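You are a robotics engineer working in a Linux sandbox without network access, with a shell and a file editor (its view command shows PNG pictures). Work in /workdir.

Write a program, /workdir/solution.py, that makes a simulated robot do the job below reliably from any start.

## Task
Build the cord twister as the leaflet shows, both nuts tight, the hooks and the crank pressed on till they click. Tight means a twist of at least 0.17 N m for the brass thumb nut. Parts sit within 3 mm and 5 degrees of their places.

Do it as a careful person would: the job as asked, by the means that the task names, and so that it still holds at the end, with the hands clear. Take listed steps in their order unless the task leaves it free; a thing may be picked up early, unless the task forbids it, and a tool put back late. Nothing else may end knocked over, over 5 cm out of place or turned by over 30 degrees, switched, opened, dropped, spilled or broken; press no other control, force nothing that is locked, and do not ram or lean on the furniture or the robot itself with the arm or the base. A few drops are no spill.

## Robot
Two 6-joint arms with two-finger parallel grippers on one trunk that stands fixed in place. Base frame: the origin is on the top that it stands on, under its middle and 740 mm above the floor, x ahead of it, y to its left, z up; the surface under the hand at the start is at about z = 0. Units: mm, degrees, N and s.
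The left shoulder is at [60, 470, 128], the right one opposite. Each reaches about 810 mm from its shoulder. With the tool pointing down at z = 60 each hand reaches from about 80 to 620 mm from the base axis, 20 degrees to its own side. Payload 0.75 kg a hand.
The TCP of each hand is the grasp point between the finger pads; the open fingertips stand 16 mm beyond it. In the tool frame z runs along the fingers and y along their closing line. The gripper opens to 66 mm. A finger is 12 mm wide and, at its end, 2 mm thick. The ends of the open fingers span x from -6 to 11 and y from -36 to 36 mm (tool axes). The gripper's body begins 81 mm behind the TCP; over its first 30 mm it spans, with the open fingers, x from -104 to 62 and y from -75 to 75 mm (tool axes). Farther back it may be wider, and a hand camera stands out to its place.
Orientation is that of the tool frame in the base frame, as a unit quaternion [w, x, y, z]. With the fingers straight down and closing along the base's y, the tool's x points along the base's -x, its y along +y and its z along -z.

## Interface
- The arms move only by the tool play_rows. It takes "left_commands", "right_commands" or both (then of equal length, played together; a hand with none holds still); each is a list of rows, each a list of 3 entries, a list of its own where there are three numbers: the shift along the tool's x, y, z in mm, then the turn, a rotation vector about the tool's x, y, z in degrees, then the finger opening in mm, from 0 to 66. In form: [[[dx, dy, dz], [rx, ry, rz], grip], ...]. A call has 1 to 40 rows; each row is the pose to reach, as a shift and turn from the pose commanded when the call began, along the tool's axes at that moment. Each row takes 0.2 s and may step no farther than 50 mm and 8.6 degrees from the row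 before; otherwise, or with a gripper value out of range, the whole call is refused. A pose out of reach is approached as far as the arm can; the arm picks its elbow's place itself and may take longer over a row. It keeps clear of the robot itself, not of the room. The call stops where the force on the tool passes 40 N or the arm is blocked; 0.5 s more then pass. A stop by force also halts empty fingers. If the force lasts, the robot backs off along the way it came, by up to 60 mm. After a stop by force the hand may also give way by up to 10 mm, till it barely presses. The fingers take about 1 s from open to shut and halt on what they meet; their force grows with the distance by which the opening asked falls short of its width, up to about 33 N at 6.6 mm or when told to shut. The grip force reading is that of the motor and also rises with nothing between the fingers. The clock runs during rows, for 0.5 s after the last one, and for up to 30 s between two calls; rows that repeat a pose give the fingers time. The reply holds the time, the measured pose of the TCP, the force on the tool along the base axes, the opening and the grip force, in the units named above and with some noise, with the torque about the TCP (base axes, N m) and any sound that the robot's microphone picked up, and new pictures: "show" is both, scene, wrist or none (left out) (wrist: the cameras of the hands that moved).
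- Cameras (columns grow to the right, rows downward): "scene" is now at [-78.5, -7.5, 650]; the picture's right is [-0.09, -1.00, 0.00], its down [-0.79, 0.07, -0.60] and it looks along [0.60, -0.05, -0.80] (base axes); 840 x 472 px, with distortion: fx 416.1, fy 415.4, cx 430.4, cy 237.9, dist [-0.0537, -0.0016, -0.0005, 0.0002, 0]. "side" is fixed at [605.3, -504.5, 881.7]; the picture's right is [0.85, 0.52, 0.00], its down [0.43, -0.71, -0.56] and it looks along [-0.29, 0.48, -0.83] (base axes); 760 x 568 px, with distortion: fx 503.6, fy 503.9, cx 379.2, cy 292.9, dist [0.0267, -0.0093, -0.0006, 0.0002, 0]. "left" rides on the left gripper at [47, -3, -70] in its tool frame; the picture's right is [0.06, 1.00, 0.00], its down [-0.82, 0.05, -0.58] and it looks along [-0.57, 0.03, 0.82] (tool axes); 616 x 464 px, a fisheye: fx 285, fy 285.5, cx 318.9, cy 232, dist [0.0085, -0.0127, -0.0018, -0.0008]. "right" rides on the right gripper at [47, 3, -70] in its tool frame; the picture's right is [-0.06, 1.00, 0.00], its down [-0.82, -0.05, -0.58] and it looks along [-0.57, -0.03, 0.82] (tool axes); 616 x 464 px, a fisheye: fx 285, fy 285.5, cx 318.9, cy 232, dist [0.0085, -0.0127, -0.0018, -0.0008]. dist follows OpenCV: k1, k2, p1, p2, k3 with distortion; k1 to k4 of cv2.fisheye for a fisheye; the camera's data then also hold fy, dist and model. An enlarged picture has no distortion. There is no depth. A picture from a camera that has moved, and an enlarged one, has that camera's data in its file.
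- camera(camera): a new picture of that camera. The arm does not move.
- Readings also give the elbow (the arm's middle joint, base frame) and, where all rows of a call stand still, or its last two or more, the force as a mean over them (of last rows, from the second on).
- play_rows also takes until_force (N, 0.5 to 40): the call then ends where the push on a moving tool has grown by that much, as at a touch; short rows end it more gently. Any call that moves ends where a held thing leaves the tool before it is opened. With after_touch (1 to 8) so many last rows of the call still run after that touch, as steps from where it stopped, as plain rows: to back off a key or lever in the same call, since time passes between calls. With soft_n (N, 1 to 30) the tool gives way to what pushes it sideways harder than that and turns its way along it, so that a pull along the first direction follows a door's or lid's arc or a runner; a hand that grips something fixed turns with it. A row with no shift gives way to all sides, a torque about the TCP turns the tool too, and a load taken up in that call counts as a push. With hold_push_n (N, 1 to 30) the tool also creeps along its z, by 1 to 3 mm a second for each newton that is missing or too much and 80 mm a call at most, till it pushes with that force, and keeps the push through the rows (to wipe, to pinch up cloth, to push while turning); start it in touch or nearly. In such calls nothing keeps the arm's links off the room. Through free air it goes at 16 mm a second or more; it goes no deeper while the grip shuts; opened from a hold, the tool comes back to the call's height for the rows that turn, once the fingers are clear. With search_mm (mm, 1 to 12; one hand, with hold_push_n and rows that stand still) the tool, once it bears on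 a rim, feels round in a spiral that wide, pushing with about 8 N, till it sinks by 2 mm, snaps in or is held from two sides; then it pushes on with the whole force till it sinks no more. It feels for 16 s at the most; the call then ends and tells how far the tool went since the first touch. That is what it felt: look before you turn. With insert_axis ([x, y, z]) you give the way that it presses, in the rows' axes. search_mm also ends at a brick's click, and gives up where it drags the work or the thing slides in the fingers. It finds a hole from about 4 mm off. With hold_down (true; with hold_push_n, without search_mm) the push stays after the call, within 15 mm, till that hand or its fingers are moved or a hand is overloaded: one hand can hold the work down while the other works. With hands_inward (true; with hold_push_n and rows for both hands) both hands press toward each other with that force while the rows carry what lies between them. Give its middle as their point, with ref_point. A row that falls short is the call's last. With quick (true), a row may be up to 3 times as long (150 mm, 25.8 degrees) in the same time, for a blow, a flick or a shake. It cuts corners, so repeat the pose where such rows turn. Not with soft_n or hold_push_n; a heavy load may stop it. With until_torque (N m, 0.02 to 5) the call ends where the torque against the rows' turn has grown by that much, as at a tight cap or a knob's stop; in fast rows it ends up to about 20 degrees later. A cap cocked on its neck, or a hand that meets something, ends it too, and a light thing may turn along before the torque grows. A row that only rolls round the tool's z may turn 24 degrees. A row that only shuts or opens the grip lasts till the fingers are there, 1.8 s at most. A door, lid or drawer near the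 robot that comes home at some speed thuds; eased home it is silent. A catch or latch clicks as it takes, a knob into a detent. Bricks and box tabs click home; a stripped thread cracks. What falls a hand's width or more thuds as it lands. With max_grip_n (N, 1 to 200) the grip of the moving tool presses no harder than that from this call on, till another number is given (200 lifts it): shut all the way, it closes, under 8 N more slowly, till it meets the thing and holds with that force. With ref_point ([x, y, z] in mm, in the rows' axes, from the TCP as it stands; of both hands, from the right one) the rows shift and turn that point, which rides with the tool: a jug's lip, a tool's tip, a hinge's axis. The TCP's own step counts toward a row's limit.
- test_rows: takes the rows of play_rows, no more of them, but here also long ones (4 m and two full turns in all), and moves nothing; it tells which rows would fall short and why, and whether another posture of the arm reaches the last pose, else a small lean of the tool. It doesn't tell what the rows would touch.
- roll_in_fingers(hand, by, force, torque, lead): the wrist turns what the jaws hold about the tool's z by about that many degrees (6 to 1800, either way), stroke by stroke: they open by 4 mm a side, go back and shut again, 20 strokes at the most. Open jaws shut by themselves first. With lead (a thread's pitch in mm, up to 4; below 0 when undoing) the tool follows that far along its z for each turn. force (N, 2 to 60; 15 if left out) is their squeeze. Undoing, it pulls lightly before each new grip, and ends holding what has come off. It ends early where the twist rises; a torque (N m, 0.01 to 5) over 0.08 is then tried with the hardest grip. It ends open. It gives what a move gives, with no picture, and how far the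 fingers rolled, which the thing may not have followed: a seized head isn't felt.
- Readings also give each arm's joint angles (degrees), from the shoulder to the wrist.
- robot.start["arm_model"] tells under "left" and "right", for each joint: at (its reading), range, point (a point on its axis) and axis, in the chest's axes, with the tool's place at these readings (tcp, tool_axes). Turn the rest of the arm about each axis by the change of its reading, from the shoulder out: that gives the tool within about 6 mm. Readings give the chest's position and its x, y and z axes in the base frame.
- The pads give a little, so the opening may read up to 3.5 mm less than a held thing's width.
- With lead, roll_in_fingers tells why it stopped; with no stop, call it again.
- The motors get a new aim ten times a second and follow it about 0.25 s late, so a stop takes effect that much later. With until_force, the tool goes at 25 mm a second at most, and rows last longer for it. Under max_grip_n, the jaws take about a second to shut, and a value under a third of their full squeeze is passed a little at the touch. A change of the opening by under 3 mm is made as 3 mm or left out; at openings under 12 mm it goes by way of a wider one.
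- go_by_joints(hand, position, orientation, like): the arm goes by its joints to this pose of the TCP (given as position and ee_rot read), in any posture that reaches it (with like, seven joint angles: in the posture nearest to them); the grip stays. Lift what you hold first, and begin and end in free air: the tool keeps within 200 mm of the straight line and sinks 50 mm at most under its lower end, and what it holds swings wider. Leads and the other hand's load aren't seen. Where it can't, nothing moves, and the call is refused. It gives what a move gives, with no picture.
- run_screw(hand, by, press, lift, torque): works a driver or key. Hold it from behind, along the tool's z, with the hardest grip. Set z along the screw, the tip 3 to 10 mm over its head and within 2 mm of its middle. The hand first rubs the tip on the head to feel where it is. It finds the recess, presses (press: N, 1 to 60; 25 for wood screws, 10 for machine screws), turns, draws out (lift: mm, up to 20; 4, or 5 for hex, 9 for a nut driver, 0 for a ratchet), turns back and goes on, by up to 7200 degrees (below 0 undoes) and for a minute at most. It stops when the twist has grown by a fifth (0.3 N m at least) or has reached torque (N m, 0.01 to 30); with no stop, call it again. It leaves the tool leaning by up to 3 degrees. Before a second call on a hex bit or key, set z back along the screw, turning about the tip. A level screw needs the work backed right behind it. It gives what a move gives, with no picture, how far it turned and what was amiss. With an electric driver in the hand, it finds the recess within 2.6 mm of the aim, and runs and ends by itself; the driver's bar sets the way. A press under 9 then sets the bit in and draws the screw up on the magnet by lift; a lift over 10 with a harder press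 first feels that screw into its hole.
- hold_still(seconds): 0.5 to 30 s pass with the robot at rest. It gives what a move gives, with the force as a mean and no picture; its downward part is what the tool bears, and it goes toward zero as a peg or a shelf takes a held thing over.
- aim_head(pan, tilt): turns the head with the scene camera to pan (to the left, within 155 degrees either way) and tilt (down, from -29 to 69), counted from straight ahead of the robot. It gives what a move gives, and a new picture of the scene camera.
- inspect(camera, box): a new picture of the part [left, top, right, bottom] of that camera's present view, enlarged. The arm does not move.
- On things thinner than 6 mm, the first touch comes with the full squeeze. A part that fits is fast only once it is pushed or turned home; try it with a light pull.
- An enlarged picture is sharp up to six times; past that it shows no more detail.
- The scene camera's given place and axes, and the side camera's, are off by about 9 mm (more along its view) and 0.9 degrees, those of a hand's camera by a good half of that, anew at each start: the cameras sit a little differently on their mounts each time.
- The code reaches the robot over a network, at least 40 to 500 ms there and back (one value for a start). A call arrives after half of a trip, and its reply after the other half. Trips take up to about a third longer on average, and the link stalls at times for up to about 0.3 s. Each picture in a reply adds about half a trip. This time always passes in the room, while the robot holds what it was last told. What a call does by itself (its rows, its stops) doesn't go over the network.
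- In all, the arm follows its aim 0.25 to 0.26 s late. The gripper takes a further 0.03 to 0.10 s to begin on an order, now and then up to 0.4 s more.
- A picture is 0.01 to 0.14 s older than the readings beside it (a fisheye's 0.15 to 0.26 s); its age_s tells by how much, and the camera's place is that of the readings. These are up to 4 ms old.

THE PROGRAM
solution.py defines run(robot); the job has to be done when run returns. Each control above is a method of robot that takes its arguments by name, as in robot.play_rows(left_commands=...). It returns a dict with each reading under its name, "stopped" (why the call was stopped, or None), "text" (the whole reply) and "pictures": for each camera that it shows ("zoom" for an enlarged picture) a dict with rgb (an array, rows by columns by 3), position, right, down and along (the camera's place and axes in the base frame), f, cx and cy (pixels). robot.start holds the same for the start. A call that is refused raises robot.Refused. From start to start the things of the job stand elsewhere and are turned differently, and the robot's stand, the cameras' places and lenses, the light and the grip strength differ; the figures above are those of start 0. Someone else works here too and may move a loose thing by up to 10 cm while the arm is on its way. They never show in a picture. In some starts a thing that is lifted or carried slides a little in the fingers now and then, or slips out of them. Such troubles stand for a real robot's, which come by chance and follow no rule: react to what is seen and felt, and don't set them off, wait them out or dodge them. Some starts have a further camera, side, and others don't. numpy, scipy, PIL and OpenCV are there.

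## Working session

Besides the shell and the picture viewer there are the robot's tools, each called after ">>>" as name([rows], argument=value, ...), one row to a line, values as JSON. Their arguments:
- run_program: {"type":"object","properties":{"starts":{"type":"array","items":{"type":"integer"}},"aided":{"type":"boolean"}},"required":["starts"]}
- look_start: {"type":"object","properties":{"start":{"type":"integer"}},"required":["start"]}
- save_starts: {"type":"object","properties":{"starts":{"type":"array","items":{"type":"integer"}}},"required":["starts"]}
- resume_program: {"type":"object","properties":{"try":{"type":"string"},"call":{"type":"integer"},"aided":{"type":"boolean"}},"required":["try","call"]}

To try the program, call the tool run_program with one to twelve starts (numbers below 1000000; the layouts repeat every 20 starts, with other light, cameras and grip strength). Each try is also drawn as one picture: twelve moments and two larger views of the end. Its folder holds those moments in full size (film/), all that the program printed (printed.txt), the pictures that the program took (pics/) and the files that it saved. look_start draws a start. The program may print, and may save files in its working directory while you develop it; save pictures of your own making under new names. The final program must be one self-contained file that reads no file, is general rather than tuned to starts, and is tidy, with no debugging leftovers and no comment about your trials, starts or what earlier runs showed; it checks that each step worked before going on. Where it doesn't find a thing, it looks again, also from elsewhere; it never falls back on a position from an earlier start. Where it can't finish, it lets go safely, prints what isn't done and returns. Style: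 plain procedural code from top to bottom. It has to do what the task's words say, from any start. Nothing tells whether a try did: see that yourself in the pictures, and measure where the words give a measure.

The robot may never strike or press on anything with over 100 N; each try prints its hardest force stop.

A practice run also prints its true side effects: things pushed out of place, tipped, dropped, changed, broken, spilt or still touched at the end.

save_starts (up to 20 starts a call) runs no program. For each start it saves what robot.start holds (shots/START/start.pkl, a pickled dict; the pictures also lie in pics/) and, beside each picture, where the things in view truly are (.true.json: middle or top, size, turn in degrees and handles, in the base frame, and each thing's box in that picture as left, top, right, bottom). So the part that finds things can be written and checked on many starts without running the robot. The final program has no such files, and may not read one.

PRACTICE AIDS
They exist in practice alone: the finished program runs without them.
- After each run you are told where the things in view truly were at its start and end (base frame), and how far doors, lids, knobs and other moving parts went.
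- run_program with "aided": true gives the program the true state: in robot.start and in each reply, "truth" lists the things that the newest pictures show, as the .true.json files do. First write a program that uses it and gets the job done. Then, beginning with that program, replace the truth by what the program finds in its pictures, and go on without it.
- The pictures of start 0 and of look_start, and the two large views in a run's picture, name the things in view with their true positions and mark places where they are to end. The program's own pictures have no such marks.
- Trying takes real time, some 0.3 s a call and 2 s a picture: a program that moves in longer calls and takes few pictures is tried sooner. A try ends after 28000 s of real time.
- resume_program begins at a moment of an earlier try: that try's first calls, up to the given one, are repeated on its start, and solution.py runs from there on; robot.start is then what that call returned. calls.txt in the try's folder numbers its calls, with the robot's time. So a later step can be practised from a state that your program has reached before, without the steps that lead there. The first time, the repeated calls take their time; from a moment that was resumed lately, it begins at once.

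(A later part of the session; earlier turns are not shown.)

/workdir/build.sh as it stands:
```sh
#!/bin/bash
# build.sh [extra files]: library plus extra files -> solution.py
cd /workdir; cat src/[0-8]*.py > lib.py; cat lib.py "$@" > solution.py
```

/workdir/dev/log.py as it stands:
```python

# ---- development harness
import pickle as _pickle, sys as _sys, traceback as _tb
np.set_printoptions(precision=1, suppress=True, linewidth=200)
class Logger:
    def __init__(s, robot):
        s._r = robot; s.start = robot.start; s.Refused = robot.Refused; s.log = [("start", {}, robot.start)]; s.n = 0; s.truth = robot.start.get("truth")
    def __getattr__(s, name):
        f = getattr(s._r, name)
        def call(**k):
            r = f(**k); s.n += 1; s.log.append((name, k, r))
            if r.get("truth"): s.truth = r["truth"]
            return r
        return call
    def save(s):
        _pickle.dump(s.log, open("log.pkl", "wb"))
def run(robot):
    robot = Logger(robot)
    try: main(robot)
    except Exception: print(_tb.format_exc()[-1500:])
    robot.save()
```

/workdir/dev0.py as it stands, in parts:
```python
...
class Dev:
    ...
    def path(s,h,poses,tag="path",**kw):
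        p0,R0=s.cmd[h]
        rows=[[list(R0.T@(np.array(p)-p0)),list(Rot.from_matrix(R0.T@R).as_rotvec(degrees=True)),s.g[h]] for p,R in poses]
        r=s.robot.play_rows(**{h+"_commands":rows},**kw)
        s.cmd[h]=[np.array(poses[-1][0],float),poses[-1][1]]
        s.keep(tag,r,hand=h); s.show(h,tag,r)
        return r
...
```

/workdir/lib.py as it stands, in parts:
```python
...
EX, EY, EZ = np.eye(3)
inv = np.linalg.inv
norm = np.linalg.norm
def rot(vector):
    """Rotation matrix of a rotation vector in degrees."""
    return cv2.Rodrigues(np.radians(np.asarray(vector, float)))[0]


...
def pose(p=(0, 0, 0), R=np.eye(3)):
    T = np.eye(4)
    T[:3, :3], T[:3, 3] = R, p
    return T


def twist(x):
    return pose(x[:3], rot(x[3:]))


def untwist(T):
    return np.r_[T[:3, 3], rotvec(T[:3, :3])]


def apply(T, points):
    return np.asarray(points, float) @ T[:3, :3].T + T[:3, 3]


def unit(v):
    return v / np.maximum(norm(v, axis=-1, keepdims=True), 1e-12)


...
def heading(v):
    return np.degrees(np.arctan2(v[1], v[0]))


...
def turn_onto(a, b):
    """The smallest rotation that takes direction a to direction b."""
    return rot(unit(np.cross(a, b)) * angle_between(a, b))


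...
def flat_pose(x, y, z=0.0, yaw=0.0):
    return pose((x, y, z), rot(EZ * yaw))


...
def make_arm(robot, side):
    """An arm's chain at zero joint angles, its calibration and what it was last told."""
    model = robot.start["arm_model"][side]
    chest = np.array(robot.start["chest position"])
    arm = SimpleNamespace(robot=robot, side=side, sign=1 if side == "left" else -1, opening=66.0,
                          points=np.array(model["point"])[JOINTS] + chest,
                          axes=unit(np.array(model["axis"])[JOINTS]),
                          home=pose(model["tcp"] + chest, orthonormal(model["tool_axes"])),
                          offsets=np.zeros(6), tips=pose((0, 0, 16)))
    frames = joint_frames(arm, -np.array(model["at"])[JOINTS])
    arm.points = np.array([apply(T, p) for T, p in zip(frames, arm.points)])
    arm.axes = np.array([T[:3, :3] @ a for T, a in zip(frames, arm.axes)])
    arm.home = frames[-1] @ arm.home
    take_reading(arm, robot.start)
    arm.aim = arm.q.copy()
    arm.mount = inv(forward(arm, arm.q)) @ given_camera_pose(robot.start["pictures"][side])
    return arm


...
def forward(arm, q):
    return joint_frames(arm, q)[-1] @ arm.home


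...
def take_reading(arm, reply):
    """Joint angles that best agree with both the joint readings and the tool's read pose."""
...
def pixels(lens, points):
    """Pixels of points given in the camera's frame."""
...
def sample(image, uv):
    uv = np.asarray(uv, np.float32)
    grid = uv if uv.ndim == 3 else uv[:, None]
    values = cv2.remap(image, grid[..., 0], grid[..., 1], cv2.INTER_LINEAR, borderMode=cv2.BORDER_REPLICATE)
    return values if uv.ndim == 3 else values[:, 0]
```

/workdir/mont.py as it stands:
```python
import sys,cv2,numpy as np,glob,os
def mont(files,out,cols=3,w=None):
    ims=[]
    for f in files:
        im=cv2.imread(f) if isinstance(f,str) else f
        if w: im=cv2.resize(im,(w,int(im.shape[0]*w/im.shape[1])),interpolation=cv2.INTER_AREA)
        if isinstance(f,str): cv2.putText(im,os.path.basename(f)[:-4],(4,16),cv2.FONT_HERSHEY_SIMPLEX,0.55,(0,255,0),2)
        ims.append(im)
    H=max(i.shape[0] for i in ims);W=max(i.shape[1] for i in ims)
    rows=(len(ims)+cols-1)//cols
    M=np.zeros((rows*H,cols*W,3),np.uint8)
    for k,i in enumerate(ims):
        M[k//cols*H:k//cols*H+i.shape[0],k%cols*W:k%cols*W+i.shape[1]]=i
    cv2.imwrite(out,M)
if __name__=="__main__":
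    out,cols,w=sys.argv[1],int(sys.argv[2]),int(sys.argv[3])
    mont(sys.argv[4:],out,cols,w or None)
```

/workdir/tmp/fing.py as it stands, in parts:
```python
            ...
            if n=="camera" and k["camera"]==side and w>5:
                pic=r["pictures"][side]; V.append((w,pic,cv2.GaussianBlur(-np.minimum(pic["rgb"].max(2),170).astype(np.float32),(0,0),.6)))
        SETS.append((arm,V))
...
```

View /workdir/tmp/a.png

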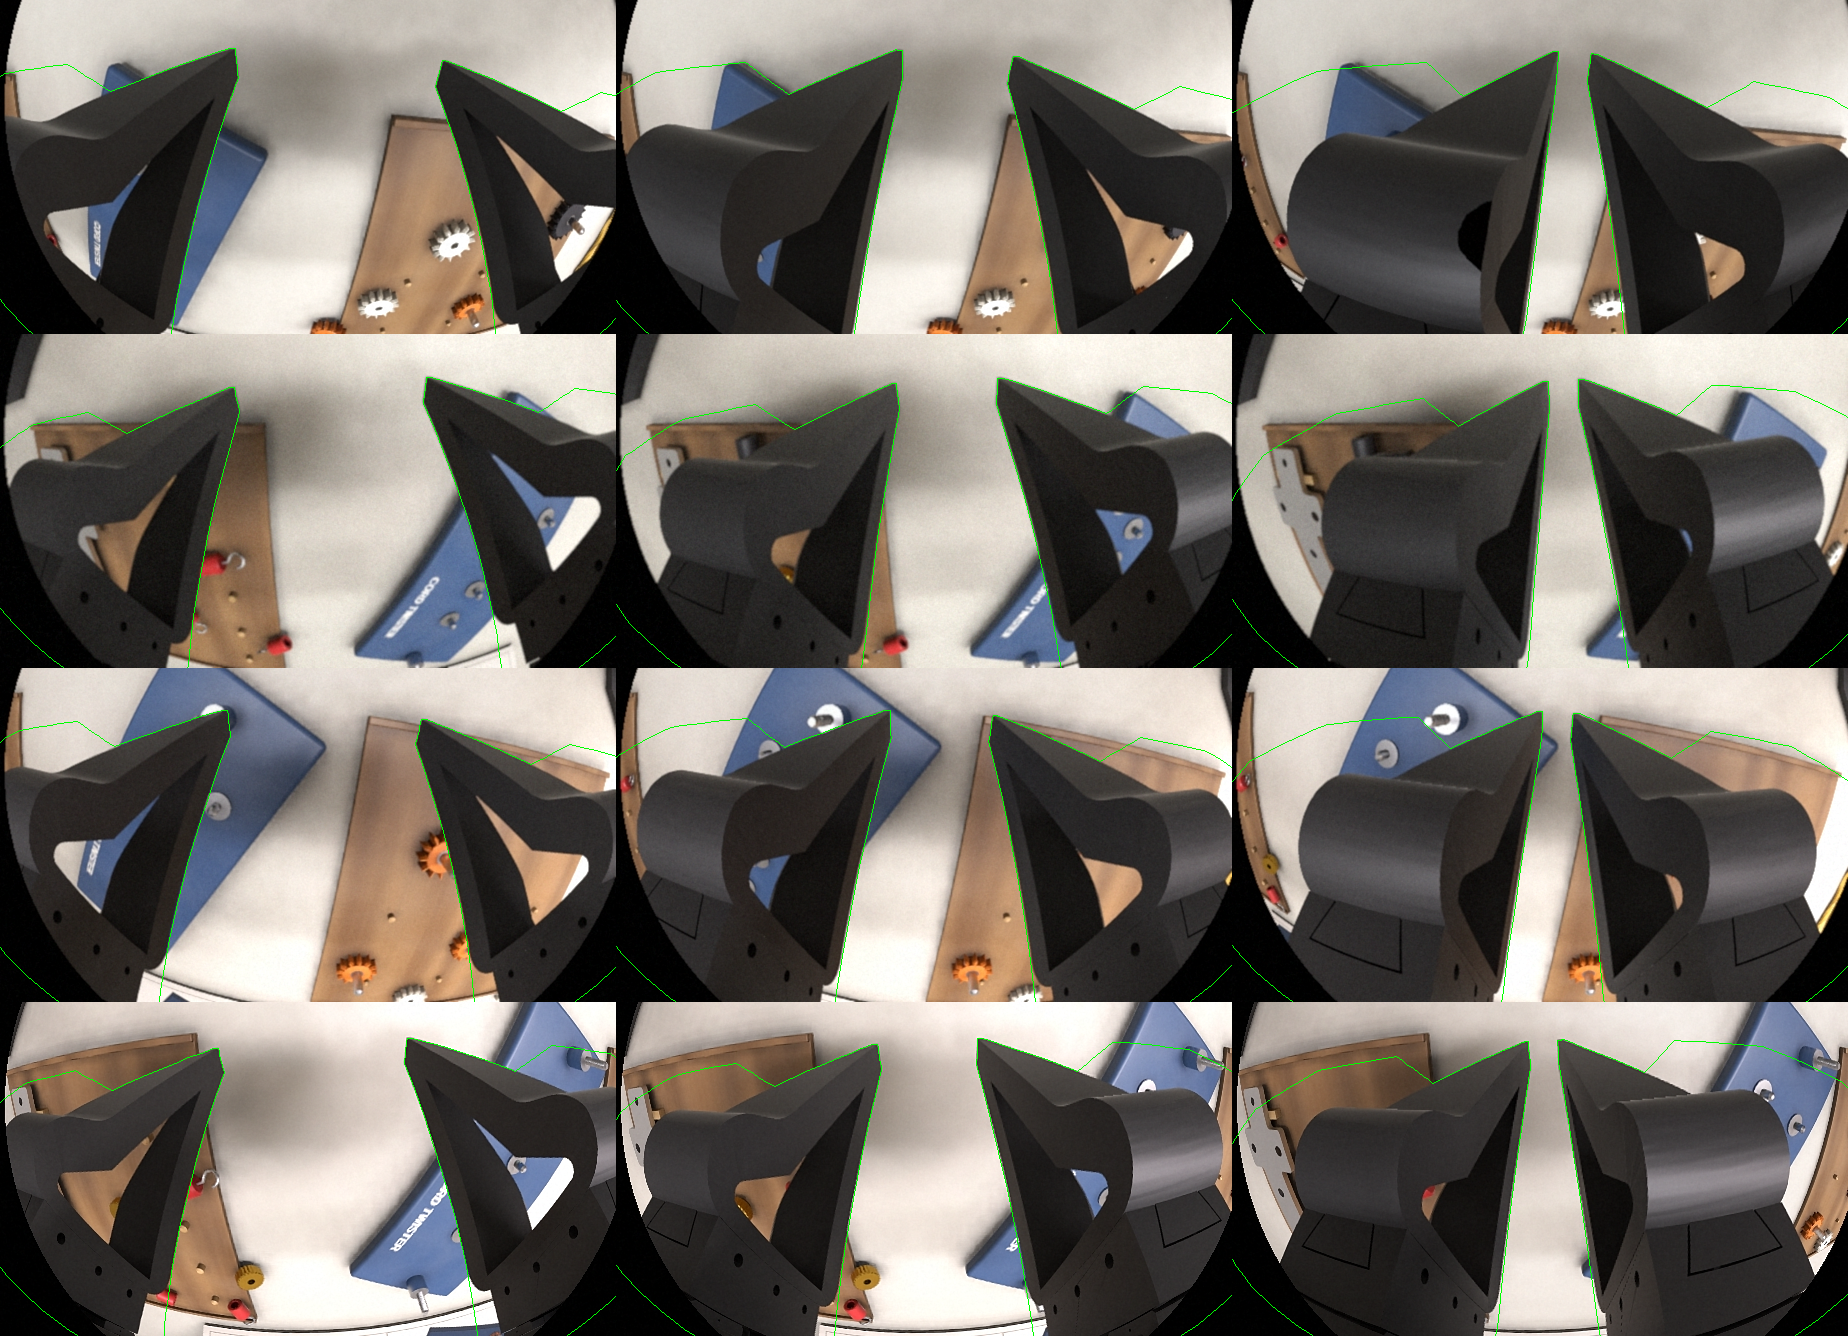

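```bash
cd /workdir
cat > src/15_shapes.py <<'EOF'

# ---------------------------------------------------------------- shapes
# A shape is a list of layers: convex pieces, and the colour channel in which they are bright.
# A layer without a channel only hides what lies behind it.

def ring(radius, z, x=0.0, y=0.0, count=24):
    angles = np.arange(count) * 2 * np.pi / count
    return np.stack([x + radius * np.cos(angles), y + radius * np.sin(angles), np.full(count, z)], 1)


def cylinder(radius, low, high, x=0.0, y=0.0):
    return np.vstack([ring(radius, low, x, y), ring(radius, high, x, y)])


def box(xs, ys, zs):
    return np.array([[x, y, z] for x in xs for y in ys for z in zs], float)


WHITE_PINS = [(-45.0, 0.0), (15.8, 0.0)]
HOOK_PINS = [(-60.2, 26.33), (-60.2, -26.33), (-14.6, 0.0)]
CRANK_PIN = (53.7, 0.0)
PINS = WHITE_PINS + HOOK_PINS + [CRANK_PIN]
POSTS = [(-106.0, 0.0), (114.0, 0.0)]
WASHER_TOP, POST_TOP, STUD_TOP = 19.0, 32.0, 52.0

BED = [([box((-129.3, 129.3), (-57.3, 57.3), (7, 15.3))], "blue"),
       ([ring(9.1, WASHER_TOP, *p) for p in PINS] + [ring(8.1, POST_TOP, *p) for p in POSTS], "not blue"),
       ([cylinder(3.5, 19, 30, *p) for p in PINS] + [cylinder(4, POST_TOP, STUD_TOP, *p) for p in POSTS], None)]

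FINGER = np.array([[-39, 9.5, -100], [-5, 0, 0], [5, 0, 0], [5, 1.9, 0], [13.5, 21, -42], [17, 24, -53],
                   [17, 45, -58], [8, 90, -70], [-20, 90, -95]])
FINGER_EDGES = np.array([[[4.9, 0, 0], [-4.9, 0, 0]], [[-4.9, 0, 0], [-15.3, 2.9, -30]],
                         [[4.9, 1.9, 0], [8.2, 9.1, -16]]])

EOF
cat > src/35_track.py <<'EOF'

def make_view(arm, picture):
    rgb = cv2.GaussianBlur(picture["rgb"].astype(np.float32), (0, 0), 0.6) / 255
    return SimpleNamespace(arm=arm, lens=picture, rgb=rgb, q=arm.q.copy(), width=arm.width, channels={})


def look(arm):
    """A picture from the hand's camera, once the arm has come to rest."""
    take_reading(arm, arm.robot.hold_still(seconds=0.5))
    return make_view(arm, arm.robot.camera(camera=arm.side)["pictures"][arm.side])


def camera_pose(view):
    return forward(view.arm, view.q + view.arm.offsets) @ view.arm.mount


def channel(view, name):
    """How much each pixel looks like a material; an edge of it is a step of about one."""
    if name not in view.channels:
        r, g, b = np.moveaxis(view.rgb / view.arm.white, -1, 0)
        total = r + g + b + 0.15
        if name == "blue":
            value = np.clip((b - r) / total / 0.2, 0, 1.2)
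        elif name == "not blue":
            value = -channel(view, "blue")
        elif name == "dark":
            value = -np.minimum(view.rgb.max(2), 0.65) / 0.4
        view.channels[name] = value.astype(np.float32)
    return view.channels[name]


def free_mask(view):
    """Pixels that show the room: neither the fingers nor the rim of the lens."""
    mask = np.zeros(view.rgb.shape[:2], np.uint8)
    cv2.circle(mask, (round(view.lens["cx"]), round(view.lens["cy"])), 300, 1, -1)
    for side in (1, -1):
        corners = apply(inv(view.arm.mount) @ view.arm.tips, (FINGER + [0, view.width / 2, 0]) * [1, side, 1])
        border = np.vstack([np.linspace(a, b, 8) for a, b in zip(corners, np.roll(corners, -1, 0))])
        cv2.fillPoly(mask, [pixels(view.lens, border).round().astype(np.int32)], 0)
    return cv2.erode(mask, np.ones((5, 5)), borderValue=0)


def outline(pieces, blockers, eye, spacing):
    """Points on the outline of a union of convex pieces as seen from eye, and its direction there."""
    facing = turn_onto(unit(unit(np.vstack(pieces) - eye).mean(0)), EZ)

    def flat(points):
        local = (points - eye) @ facing.T
        return local[:, :2] / np.maximum(local[:, 2:], 1.0)

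    hulls = [p[cv2.convexHull(flat(p).astype(np.float32), returnPoints=False)[:, 0]] for p in pieces + blockers]
    points, tangents, owners = [], [], []
    for index, hull in enumerate(hulls[:len(pieces)]):
        edges = np.roll(hull, -1, 0) - hull
        ends = np.cumsum(norm(edges, axis=1))
        along = np.arange(spacing / 2, ends[-1], spacing)
        edge = np.searchsorted(ends, along)
        points.append(hull[edge] + edges[edge] - unit(edges[edge]) * (ends[edge] - along)[:, None])
        tangents.append(unit(edges[edge]))
        owners.append(np.full(len(edge), index))
    points, tangents, owners = np.vstack(points), np.vstack(tangents), np.concatenate(owners)
    seen, where = np.ones(len(points), bool), flat(points)
    for index, hull in enumerate(hulls):
        corners = flat(hull)
        outward = unit((np.roll(corners, -1, 0) - corners)[:, ::-1] * [1, -1])
        distance = (where @ outward.T - (corners * outward).sum(1)).max(1)
        seen &= (owners == index) | (distance > (0.001 if index < len(pieces) else 0.008))
    return points[seen], tangents[seen]


def find_edges(image, uv, normals, reach):
    """How far along each normal the picture steps down most, and by how much."""
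    steps = np.arange(-reach - 2, reach + 2.1, 0.5)
    line = uv[:, None] + normals[:, None] * steps[:, None]
    across = normals[:, None, ::-1] * [1, -1]
    profile = sum(sample(image, line + k * across) for k in (-0.8, 0, 0.8)) / 3
    drop, steps = profile[:, :-4] - profile[:, 4:], steps[2:-2]
    best = np.clip((drop * np.exp(-0.35 * (steps / reach) ** 2)).argmax(1), 1, len(steps) - 2)
    before, peak, after = (drop[np.arange(len(uv)), best + k] for k in (-1, 0, 1))
    return steps[best] + 0.5 * np.clip(0.5 * (before - after) / np.minimum(before - 2 * peak + after, -1e-6), -1, 1), peak


def project_edges(view, T, points, tangents):
    """Pixels and outward normals of outline points, for a pose T in the camera's frame."""
    uv = pixels(view.lens, apply(T, points))
    along = unit(pixels(view.lens, apply(T, points + 0.05 * tangents)) - uv)
    return uv, along[:, ::-1] * [1, -1]


def fit_edges(view, edges_of, guess, spread, reaches, mask=None):
    """Refine a pose in the camera's frame till the edges that edges_of(pose) gives lie on the picture's."""
    T, prior = guess, np.diag(1 / np.square(spread))
    information, support = np.zeros((6, 6)), []
    for reach in reaches:
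        found = []
        for points, tangents, name in edges_of(T):
            uv, normals = project_edges(view, T, points, tangents)
            free = np.ones(len(uv), bool) if mask is None or not len(uv) else sample(mask, uv) > 0
            if free.any():
                points, uv, normals = points[free], uv[free], normals[free]
                shift, strength = find_edges(channel(view, name), uv, normals, reach)
                found.append((points, uv + normals * shift[:, None], normals, strength, np.full(len(uv), name)))
        if not found:
            return SimpleNamespace(pose=guess, information=np.zeros((6, 6)), support=0.0, count=0, layers={})
        points, targets, normals, strength, names = (np.concatenate(column) for column in zip(*found))
        for _ in range(4):
            errors = [((pixels(view.lens, apply(T @ twist(step), points)) - targets) * normals).sum(1)
                      for step in np.vstack([np.zeros(6), np.eye(6) * 0.01])]
            error, jacobian = errors[0], (np.array(errors[1:]) - errors[0]).T / 0.01
            scale = max(reach / 4, 0.5)
            weight = np.clip(strength / 0.2 - 0.4, 0, 1) / (1 + (error / scale) ** 2) / (2 * scale) ** 2
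            information = jacobian.T @ (jacobian * weight[:, None])
            T = T @ twist(-np.linalg.solve(information + prior,
                                           jacobian.T @ (error * weight) + prior @ untwist(inv(guess) @ T)))
        support = (np.abs(error) < 1.0) & (strength > 0.12)
    return SimpleNamespace(pose=T, information=information, support=support.mean(), count=int(support.sum()),
                           layers={name: support[names == name].mean() for name in set(names)})


def track(view, shape, guess, spread, reaches, blockers=()):
    """Fit a shape's pose in the base frame to a view. Blockers are pieces in the base frame."""
    camera = camera_pose(view)

    def edges_of(T):
        eye = inv(T)[:3, 3]
        hiding = [p for pieces, name in shape if not name for p in pieces]
        hiding += [apply(inv(camera @ T), p) for p in blockers]
        return [(*outline(pieces, hiding, eye, norm(eye) / 100), name) for pieces, name in shape if name]

    fit = fit_edges(view, edges_of, inv(camera) @ guess, spread, reaches, free_mask(view))
    fit.in_camera, fit.pose = fit.pose, camera @ fit.pose
    return fit


def from_above(views, name, height, area, cell):
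    """A channel mapped onto the level plane at a height (rows along x); nan where no view shows it."""
    xs, ys = np.arange(area[0], area[1], cell), np.arange(area[2], area[3], cell)
    grid = np.stack([*np.meshgrid(xs, ys, indexing="ij"), np.full((len(xs), len(ys)), height)], -1)
    total, count = np.zeros(grid.shape[:2], np.float32), np.zeros(grid.shape[:2], np.float32)
    for view in views:
        uv = pixels(view.lens, apply(inv(camera_pose(view)), grid))
        free = sample(free_mask(view), uv) > 0
        total += sample(channel(view, name), uv) * free
        count += free
    return np.where(count > 0, total / np.maximum(count, 1), np.nan), grid


def match_outline(evidence, grid, pieces, yaws):
    """The level pose at which pieces best cover the evidence (+1 for, -1 against), and the share covered."""
    cell = grid[1, 0, 0] - grid[0, 0, 0]
    half = int(max(norm(p[:, :2], axis=1).max() for p in pieces) / cell) + 4
    best = (-np.inf, None)
    for yaw in yaws:
        inside = np.zeros((2 * half + 1, 2 * half + 1), np.uint8)
        for piece in pieces:
            corners = (piece @ rot(EZ * yaw).T)[:, 1::-1] / cell + half
            cv2.fillConvexPoly(inside, cv2.convexHull(corners.round().astype(np.int32)), 1)
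        kernel = (2.0 * inside - cv2.dilate(inside, np.ones((7, 7)))).astype(np.float32)
        score = cv2.filter2D(np.nan_to_num(evidence), -1, kernel, borderType=cv2.BORDER_CONSTANT) / np.abs(kernel).sum()
        cellwise = np.unravel_index(score.argmax(), score.shape)
        if score[cellwise] > best[0]:
            best = (score[cellwise], flat_pose(*grid[cellwise][:2], 0, yaw))
    return best[1], best[0]

EOF
cat > src/40_calib.py <<'EOF'

# ---------------------------------------------------------------- calibration

def measure_white(arm, view):
    """The camera's colour cast, from the bright and nearly grey table."""
    colours = view.rgb[::4, ::4].reshape(-1, 3)
    grey = colours[(colours.min(1) > 0.45) & (colours.max(1) < 0.96) & (colours.min(1) > 0.75 * colours.max(1))]
    arm.white = np.median(grey / grey.mean(1, keepdims=True), 0) if len(grey) > 200 else np.ones(3)


def sight_fingers(arm, views):
    """Where the fingertips are in the camera's frame. They are what stays dark in every view."""
    view = SimpleNamespace(arm=arm, lens=views[0].lens, channels={}, rgb=np.max([v.rgb for v in views], 0))
    points, tangents = [], []
    for side in (1, -1):
        for (a, b), way in zip((FINGER_EDGES + [0, views[0].width / 2, 0]) * [1, side, 1], (-1, -1, 1)):
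            points.append(np.linspace(a, b, 14)[2:-2])
            tangents.append(np.tile(unit(b - a) * side * way, (10, 1)))
    points, tangents, nominal = np.vstack(points), np.vstack(tangents), inv(arm.given_mount) @ arm.tips
    shifts = np.stack(np.meshgrid(np.arange(-15, 16, 1.5), np.arange(-15, 16, 1.5), np.arange(-21, 22, 3)), -1)
    shifts = shifts.reshape(-1, 1, 3)
    normals = project_edges(view, nominal, points, tangents)[1]
    uv, dark = pixels(view.lens, apply(nominal, points + shifts)), channel(view, "dark")
    score = (sample(dark, uv - 3 * normals) - sample(dark, uv + 3 * normals)).sum(1)
    return fit_edges(view, lambda T: [(points, tangents, "dark")], nominal @ pose(shifts[score.argmax(), 0]),
                     (4, 4, 4, 0.5, 0.5, 0.5), (6, 4, 3, 2, 2))


def whitener(information, noise):
    """Scales a pose error to unit variance, given a fit's information and the model's own noise."""
    return np.linalg.cholesky(inv(inv(information + 1e-6 * np.eye(6)) + np.diag(np.square(noise)))).T


def solve_calibration(arm, sightings, fingers, bed):
    """Joint offsets, camera mount and bed pose that explain the sightings of the bed and the fingers."""
    weights = [whitener(fit.information, (0.3, 0.3, 0.3, 0.12, 0.12, 0.12)) for _, fit in sightings]
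    finger_weight = whitener(fingers.information, (0.5, 0.3, 0.7, 0.3, 0.3, 0.3))
    spread = np.r_[[3.0] * 6, [6.0] * 3, [0.5] * 3, 100, 100, 30]

    def unpack(x):
        return x[:6], arm.given_mount @ twist(x[6:12]), bed @ flat_pose(x[12], x[13], 0, x[14])

    def errors(x):
        offsets, mount, place = unpack(x)
        seen = [w @ untwist(inv(forward(arm, q + offsets) @ mount @ fit.in_camera) @ place)
                for w, (q, fit) in zip(weights, sightings)]
        return np.r_[np.ravel(seen), finger_weight @ untwist(inv(mount @ fingers.pose) @ arm.tips), x / spread]

    start = np.r_[arm.offsets, untwist(inv(arm.given_mount) @ arm.mount), 0, 0, 0]
    result = least_squares(errors, start, loss="soft_l1", f_scale=2.0)
    arm.offsets, arm.mount, bed = unpack(result.x)
    return bed, norm(result.fun[:6 * len(sightings)].reshape(-1, 6), axis=1)


def find_bed(view):
    """Search a view for the bed; of its two ends, the pattern of washers tells which is which."""
    blue, grid = from_above([view], "blue", 15, (20, 620, -330, 330), 4)
    guess, share = match_outline(np.clip(3 * blue - 1.3, -1, 1), grid, BED[0][0], range(0, 180, 5))
    if share < 0.35:
        return None
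    rough = track(view, BED[:1], guess, (20, 20, 20, 4, 4, 8), (20, 14, 9, 5, 3))
    fits = [track(view, BED, rough.pose @ flat_pose(0, 0, 0, yaw), (3, 3, 8, 3, 3, 2), (4, 3, 2, 2)) for yaw in (0, 180)]
    fit = max(fits, key=lambda f: f.layers.get("not blue", 0))
    return fit if fit.support > 0.6 and fit.layers.get("not blue", 0) > 0.5 else None

EOF
python3 - <<'EOF'
import re
p='/workdir/src/20_arm.py'; s=open(p).read()
s=s.replace("tips=pose((0, 0, 16)))","tips=pose((5, 0, 16)), white=np.ones(3))")
s=s.replace("    arm.mount = inv(forward","    arm.mount = arm.given_mount = inv(forward")
open(p,'w').write(s)
EOF
./build.sh; cat > tmp/t_cal.py <<'EOF'
import sys,pickle,time; sys.path.insert(0,'.')
from lib import *
from types import SimpleNamespace as NS
from mont import mont
np.set_printoptions(precision=2,suppress=True,linewidth=200)
for run in ("008_start0","008_start8"):
    L=pickle.load(open(f"runs/{run}/log.pkl","rb"))
    b=[t for t in L[0]["r"]["truth"] if "bed" in t["name"]][0]
    for h in ("right","left"):
        arm=make_arm(NS(start=L[0]["r"]),h); V=[]
        for e in [e for e in L if e["tag"]=="view" and e["hand"]==h][:18]:
            take_reading(arm,e["r"]); V.append(make_view(arm,e["r"]["pictures"][h]))
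        measure_white(arm,V[0]); t=time.time()
        fg=sight_fingers(arm,V[:3]); print(run,h,arm.white,"fingers",fg.support,untwist(arm.given_mount@fg.pose),time.time()-t)
        arm.mount=arm.tips@inv(fg.pose)
        S=[]
        for v in V:
            t=time.time(); f=find_bed(v)
            if f: S.append((v.q,f))
            print("%.2f/%.2f"%(f.support,f.layers["not blue"]) if f else None,end=" ")
        print(time.time()-t); t=time.time()
        p=S[0][1].pose
        bed,res=solve_calibration(arm,S,fg,flat_pose(p[0,3],p[1,3],0,heading(p[:,0])))
        print(arm.offsets,untwist(inv(arm.given_mount)@arm.mount),untwist(bed),b["centre"],b["yaw"],res,untwist(inv(arm.tips)@arm.mount@fg.pose),time.time()-t)
EOF
python3 tmp/t_cal.py
```

```text
008_start0 right [1.04 1.   0.96] fingers 1.0 [ 4.37  5.18 15.97  0.12 -0.06  0.01] 0.10365557670593262
0.82/0.57 0.82/0.59 0.80/0.56 0.81/0.58 0.88/0.70 0.81/0.55 0.80/0.54 0.82/0.61 None 0.85/0.61 0.83/0.63 0.88/0.70 0.82/0.60 0.85/0.65 0.90/0.67 None 0.84/0.63 0.83/0.61 0.14293408393859863
[-0.03 -0.12 -0.02  0.57  0.33  0.44] [-5.58  1.81 -1.14 -0.02  0.35  0.16] [336.49 -12.74   0.     0.     0.   -25.16] [339.0, -14.0, 26.0] -25.0 [3.37 1.33 1.89 3.57 1.1  2.   2.16 1.28 2.26 0.96 1.36 0.68 2.01 1.55 3.   1.44] [-1.17  0.19 -2.04 -0.26 -0.1  -0.06] 0.368274450302124
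008_start0 left [1.03 1.   0.96] fingers 0.9833333333333333 [ 5.52  7.35  7.67  0.09 -0.17 -0.02] 0.06415510177612305
0.95/0.90 0.94/0.88 0.89/0.77 0.93/0.88 0.89/0.74 0.88/0.68 0.87/0.71 0.87/0.74 0.92/0.80 0.90/0.76 0.90/0.75 0.91/0.80 0.90/0.80 0.94/0.88 0.93/0.87 0.93/0.82 0.91/0.79 0.94/0.85 0.1346728801727295
[ 0.02 -1.28  1.7  -0.25 -2.94  1.47] [-7.5  -2.33  7.64  0.6  -0.03  0.03] [347.59  -6.66   0.     0.     0.   -22.92] [339.0, -14.0, 26.0] -25.0 [ 4.2   8.84  1.57  2.35  5.36  4.03 20.45 32.37  1.87  1.86  1.2   2.44  2.32 32.94  3.51  8.3   8.57 15.43] [-1.57 -0.08 -0.31  0.13  0.43  0.02] 0.6282885074615479
008_start8 right [1.01 1.   0.99] fingers 1.0 [-5.61  3.77 23.    0.26 -0.05 -0.36] 0.06527876853942871
0.95/0.89 0.98/0.96 0.97/0.94 0.96/0.93 0.98/0.96 0.95/0.90 0.97/0.95 0.97/0.94 0.96/0.90 0.94/0.87 0.95/0.91 0.97/0.94 0.95/0.88 0.98/0.98 0.96/0.90 0.97/0.95 0.95/0.91 0.95/0.91 0.1536414623260498
[-0.02 -0.27 -0.02  1.48  1.25  5.21] [ -4.48  -1.95 -12.03   0.25   0.14   0.41] [255.84  -8.84   0.     0.     0.   -16.58] [264.0, -11.0, 26.0] -17.0 [2.03 1.34 1.06 1.59 0.51 2.16 2.09 1.66 1.36 1.35 2.2  2.09 1.24 3.05 3.41 1.54 9.21 4.14] [-1.48  0.16 -1.51 -0.1   0.17 -0.11] 0.5641689300537109
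008_start8 left [1.02 1.01 0.97] fingers 1.0 [7.13 2.05 6.12 0.   0.18 0.23] 0.05823850631713867
0.99/0.98 0.98/0.96 0.97/0.94 0.95/0.93 0.97/0.94 0.93/0.85 0.97/0.95 0.96/0.91 0.98/0.95 0.97/0.94 0.96/0.92 0.97/0.96 0.97/0.94 0.99/0.99 0.96/0.90 0.97/0.95 0.96/0.92 0.97/0.95 0.13616561889648438
[ 0.01 -1.01  0.97 -0.15 -3.02 -1.05] [-1.89 -2.38  9.44 -0.2  -0.21 -0.22] [274.96  -9.63   0.     0.     0.   -15.92] [264.0, -11.0, 26.0] -17.0 [ 4.24  1.62  1.    2.54  3.02  2.36  5.13  1.31  2.49  1.97  2.26  3.21  1.45  6.36  4.26 29.72  7.41 30.04] [-1.75  0.03 -0.92  0.29 -0.04  0.17] 0.7540755271911621
```

```bash
cd /workdir && cat > tmp/a.py <<'EOF'
import cv2,pickle,sys,numpy as np
sys.path.insert(0,'.')
from mont import mont
ims=[]
for run,h,i in (("008_start0","right",0),("008_start0","left",3),("008_start8","right",5),("008_start8","left",9)):
    L=pickle.load(open(f"runs/{run}/log.pkl","rb"))
    e=[e for e in L if e["tag"]=="view" and e["hand"]==h][i]
    ims.append(cv2.resize(e["r"]["pictures"][h]["rgb"][20:300,110:510,::-1],None,fx=2.3,fy=2.3,interpolation=cv2.INTER_CUBIC))
mont(ims,"tmp/a.png",2)
EOF
python3 tmp/a.py
```

```text
(no output)
```

View /workdir/tmp/a.png

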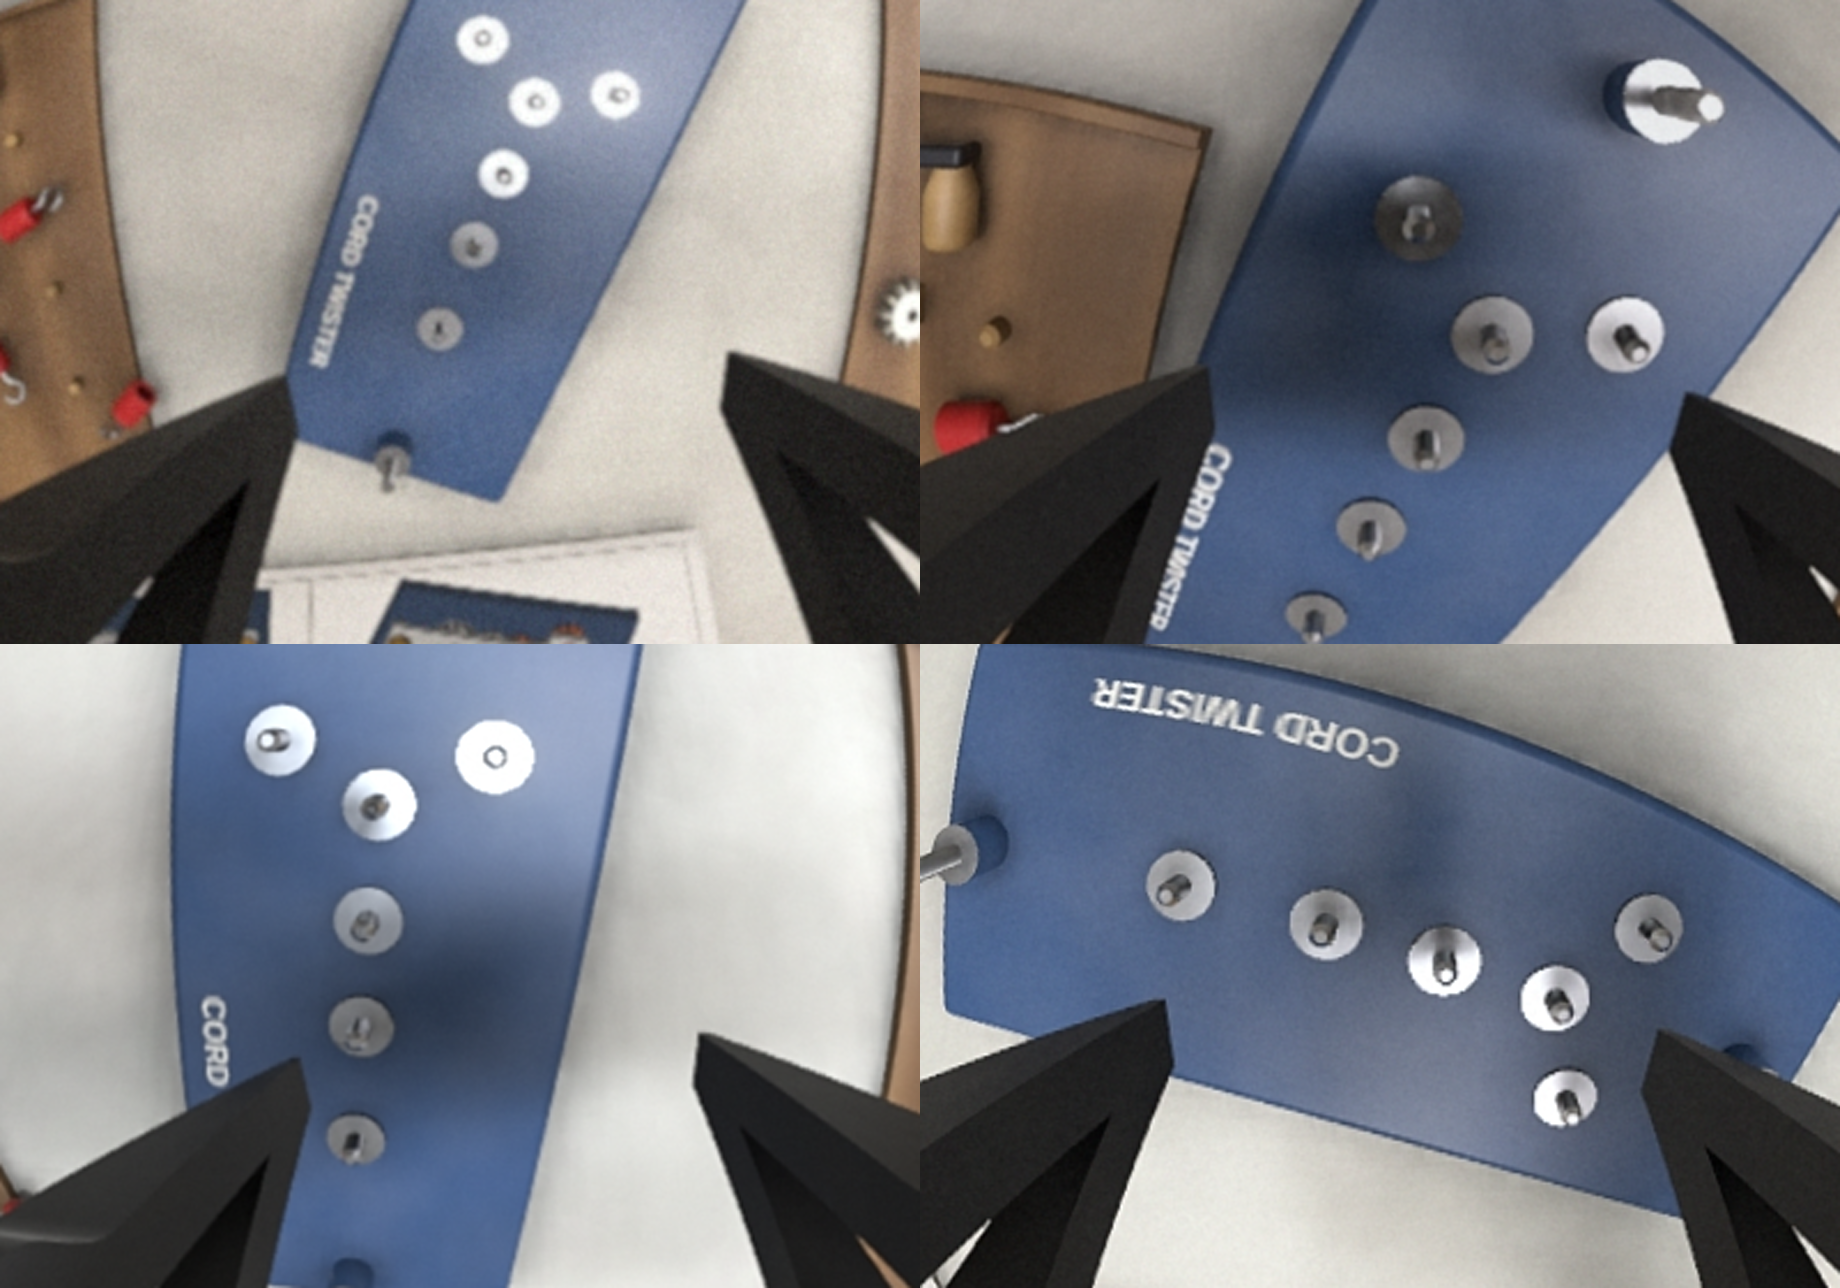

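```bash
cd /workdir && cat > tmp/t_geo.py <<'EOF'
import sys,pickle,time; sys.path.insert(0,'.')
import lib
from lib import *
from types import SimpleNamespace as NS
np.set_printoptions(precision=2,suppress=True,linewidth=200)
D=[]
for run in ("008_start0","008_start8"):
    L=pickle.load(open(f"runs/{run}/log.pkl","rb"))
    for h in ("right","left"):
        arm=make_arm(NS(start=L[0]["r"]),h); V=[]
        for e in [e for e in L if e["tag"]=="view" and e["hand"]==h][:18]:
            take_reading(arm,e["r"]); V.append(make_view(arm,e["r"]["pictures"][h]))
        measure_white(arm,V[0]); fg=sight_fingers(arm,V[:3]); arm.mount=arm.tips@inv(fg.pose)
        W=[]
        for v in V:
            f=find_bed(v)
            if f: v.T=f.pose; W.append(v)
        D.append((run,h,W))
def shape(g):
    hx,hy,b,z0,rw,rp,zp=g
    return [([np.vstack([box((-hx,hx),(-hy,hy),(z0,18-b)),box((-hx+b,hx-b),(-hy+b,hy-b),(18,))])],"o"),([ring(rw,19,*p,count=48) for p in PINS],"w"),([ring(rp,zp,*p,count=48) for p in POSTS],"w"),BED[2]]
for k in (1.0,1.5,3.0):
  for run,h,W in D:
    g=np.array([130,58,3,3,9,8,32.])
    for v in W:
        r,gg,b=np.moveaxis(v.rgb/v.arm.white,-1,0); v.channels["o"]=((b-k*r)/(0.15+(k-1)*.4)).astype(np.float32); v.channels["w"]=((r-b)/.15).astype(np.float32)
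    for it in range(3):
        J=[];E=[];sup=[]
        for v in W:
            f=track(v,shape(g),v.T,(3,3,3,2,2,2),(3,2)); v.T=f.pose; T=f.in_camera; eye=inv(T)[:3,3]; mask=free_mask(v); sup.append([f.layers.get(n,0) for n in "ow"])
            rows=[];es=[]
            for li,(pieces,name) in enumerate(shape(g)[:3]):
                P,t=outline(pieces,BED[2][0],eye,1.5); uv,n=project_edges(v,T,P,t); ok=sample(mask,uv)>0
                if not ok.any(): continue
                P,uv,n=P[ok],uv[ok],n[ok]; s,st=find_edges(v.channels[name],uv,n,2); ok=(st>.15)&(abs(s)<1.5); P,uv,n,s=P[ok],uv[ok],n[ok],s[ok]
                d=lambda dP:((pixels(v.lens,apply(T,P+dP*.01))-uv)*n).sum(1)/.01
                Jp=[d(e) for e in np.eye(3)]+[d(np.cross(e,P)/57.3) for e in np.eye(3)]; Jg=np.zeros((7,len(P)))
                if li==0:
                    ex=abs(P[:,0])>g[0]-g[2]-.01; ey=abs(P[:,1])>g[1]-g[2]-.01; top=P[:,2]>17.9; low=P[:,2]<g[3]+.01
                    ox=np.sign(P[:,:1])*EX*ex[:,None]; oy=np.sign(P[:,1:2])*EY*ey[:,None]
                    Jg[0]=d(ox);Jg[1]=d(oy);Jg[2]=np.where(top,d(-ox-oy),np.where(low,0,d(-EZ)));Jg[3]=low*d(EZ)
                else:
                    C=np.array(PINS+POSTS); c=C[norm(P[:,None,:2]-C,axis=2).argmin(1)]; Jg[3+li]=d(unit(np.c_[P[:,:2]-c,0*s]))
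                    if li==2: Jg[6]=d(EZ)
                rows.append(np.c_[np.array(Jp).T,Jg.T]); es.append(s)
            A=np.vstack(rows); e=np.concatenate(es); Q=np.linalg.qr(A[:,:6])[0]; J.append(A[:,6:]-Q@(Q.T@A[:,6:])); E.append(e-Q@(Q.T@e))
        J=np.vstack(J);E=np.concatenate(E); dg=np.linalg.lstsq(np.vstack([J,np.eye(7)*.3]),np.r_[E,np.zeros(7)],rcond=None)[0]; g=g+dg
    print(k,run,h,g,np.std(E).round(3),np.mean(sup,0))
EOF
python3 tmp/t_geo.py
```

```text
1.0 008_start0 right [129.08  57.13   2.53   3.     9.32   8.12  32.74] 0.369 [0.99 0.89]
1.0 008_start0 left [129.32  57.3    2.5    8.89   9.37   8.22  33.08] 0.362 [0.99 0.88]
1.0 008_start8 right [129.38  57.31   2.82   1.41   9.15   8.02  32.56] 0.26 [0.99 0.96]
1.0 008_start8 left [129.21  57.21   2.18   1.87   9.21   8.    32.93] 0.288 [0.99 0.92]
1.5 008_start0 right [129.34  57.36   2.57   3.     9.32   8.11  32.69] 0.347 [0.99 0.89]
1.5 008_start0 left [129.59  57.51   2.63   5.84   9.37   8.23  33.03] 0.35 [0.97 0.88]
1.5 008_start8 right [129.64  57.55   2.97   1.82   9.15   8.02  32.52] 0.253 [0.99 0.96]
1.5 008_start8 left [129.5   57.45   2.44   3.36   9.21   8.01  32.87] 0.276 [0.99 0.92]
3.0 008_start0 right [129.44  57.45   2.61   3.     9.32   8.12  32.68] 0.346 [0.99 0.89]
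3.0 008_start0 left [129.67  57.58   2.67   5.35   9.37   8.23  33.02] 0.349 [0.95 0.88]
3.0 008_start8 right [129.74  57.64   3.06   1.87   9.15   8.02  32.49] 0.255 [0.99 0.96]
3.0 008_start8 left [129.6   57.53   2.54   3.54   9.21   8.01  32.86] 0.276 [0.99 0.92]
```

```bash
cd /workdir && cat > tmp/a.py <<'EOF'
import json,glob,numpy as np,pickle
T={}
for s in range(20):
    things=[]
    for f in glob.glob(f"shots/{s}/pics/*.true.json"):
        d=json.load(open(f)); d=d if isinstance(d,list) else d.get("things")
        for t in d:
            if not any(u["name"]==t["name"] and u["centre"]==t["centre"] for u in things): things.append(t)
    T[s]=things
    lf=[t for t in things if t["name"]=="leaflet"]
    st=pickle.load(open(f"shots/{s}/start.pkl","rb"))
    b=[t for t in things if "bed" in t["name"]][0]
    out=f"{s:2d} n={len(things)} bed {b['centre'][:2]} {b['yaw']:.0f} L{np.round(st['left_position']).astype(int)} R{np.round(st['right_position']).astype(int)}"
    if lf:
        l=lf[0]; a=np.radians(l["yaw"]); u=np.array([np.cos(a),np.sin(a)]); n=np.array([-u[1],u[0]]); n*=np.sign(n[0])
        near=sorted((round(-(np.array(t["centre"][:2])-l["centre"][:2])@n-96),t["name"][:9],round((np.array(t["centre"][:2])-l["centre"][:2])@u)) for t in things if any(k in t["name"] for k in ("gear","nut","hook","crank")) and abs((np.array(t["centre"][:2])-l["centre"][:2])@u)<300)
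        out+=f" leaf {l['centre'][:2]} {l['yaw']:.0f} {near[:2]}"
    print(out)
pickle.dump(T,open("tmp/truth20.pkl","wb"))
print({t["name"] for s in T for t in T[s]})
EOF
python3 tmp/a.py
```

```text
 0 n=16 bed [339.0, -14.0] -25 L[302 185 284] R[339 -96 214] leaf [617.0, -117.0] -87 [(65, 'orange ho', -270), (110, 'red hook', 68)]
 1 n=16 bed [376.0, 97.0] -90 L[375 282 248] R[349 -56 213]
 2 n=16 bed [275.0, 29.0] -105 L[409 365 243] R[288 -19 213] leaf [579.0, 15.0] -91 [(20, 'red hook', 220), (55, 'plain whi', -295)]
 3 n=16 bed [280.0, 12.0] -30 L[368 195 215] R[341 -91 214] leaf [578.0, -54.0] -89 [(53, 'red hook', 146), (73, 'red hook', 237)]
 4 n=16 bed [316.0, 38.0] 172 L[300 187 249] R[347 -61 214] leaf [627.0, 78.0] -91 [(63, 'brass thu', 262), (99, 'orange ho', -106)]
 5 n=16 bed [328.0, -32.0] 42 L[372 188 215] R[ 374 -182  215]
 6 n=16 bed [313.0, 45.0] -158 L[337 247 248] R[346 -68 214]
 7 n=16 bed [290.0, -37.0] -18 L[329 123 215] R[ 322 -143  246]
 8 n=16 bed [264.0, -11.0] -17 L[354 222 215] R[ 331 -122  249]
 9 n=16 bed [258.0, -31.0] 30 L[309 171 260] R[ 334 -110  214] leaf [570.0, -20.0] -90 [(38, 'brass thu', 275), (53, 'orange ho', -272)]
10 n=16 bed [280.0, -13.0] -36 L[304 179 283] R[338 -97 214] leaf [570.0, -20.0] -90 [(31, 'red hook', 231), (43, 'brass thu', 162)]
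11 n=16 bed [319.0, 57.0] 174 L[333 252 278] R[288 -13 214]
12 n=16 bed [360.0, 76.0] 22 L[300 187 301] R[282 -59 249]
13 n=16 bed [319.0, 39.0] 76 L[376 179 215] R[341 -89 214]
14 n=16 bed [278.0, 53.0] -4 L[290 203 274] R[343 -82 214] leaf [576.0, -12.0] -90 [(46, 'red hook', 178), (102, 'brass thu', 173)]
15 n=16 bed [348.0, 8.0] 154 L[365 249 216] R[346 -70 214]
16 n=16 bed [309.0, 32.0] -1 L[381 279 215] R[344 -74 214]
17 n=16 bed [278.0, -39.0] 17 L[320 147 215] R[ 319 -150  215]
18 n=16 bed [262.0, 29.0] 11 L[369 193 214] R[344 -77 214] leaf [570.0, -20.0] -90 [(137, 'red hook', 282), (142, 'plain whi', -212)]
19 n=16 bed [317.0, 0.0] 165 L[442 380 215] R[284 -47 245]
{'large black gear', 'red hook', 'cover plate', 'plain white gear', 'brass thumb nut', 'leaflet', 'orange hook gear', 'cord twister bed', 'yellow t-shirt', 'parts board', 'black crank'}
```

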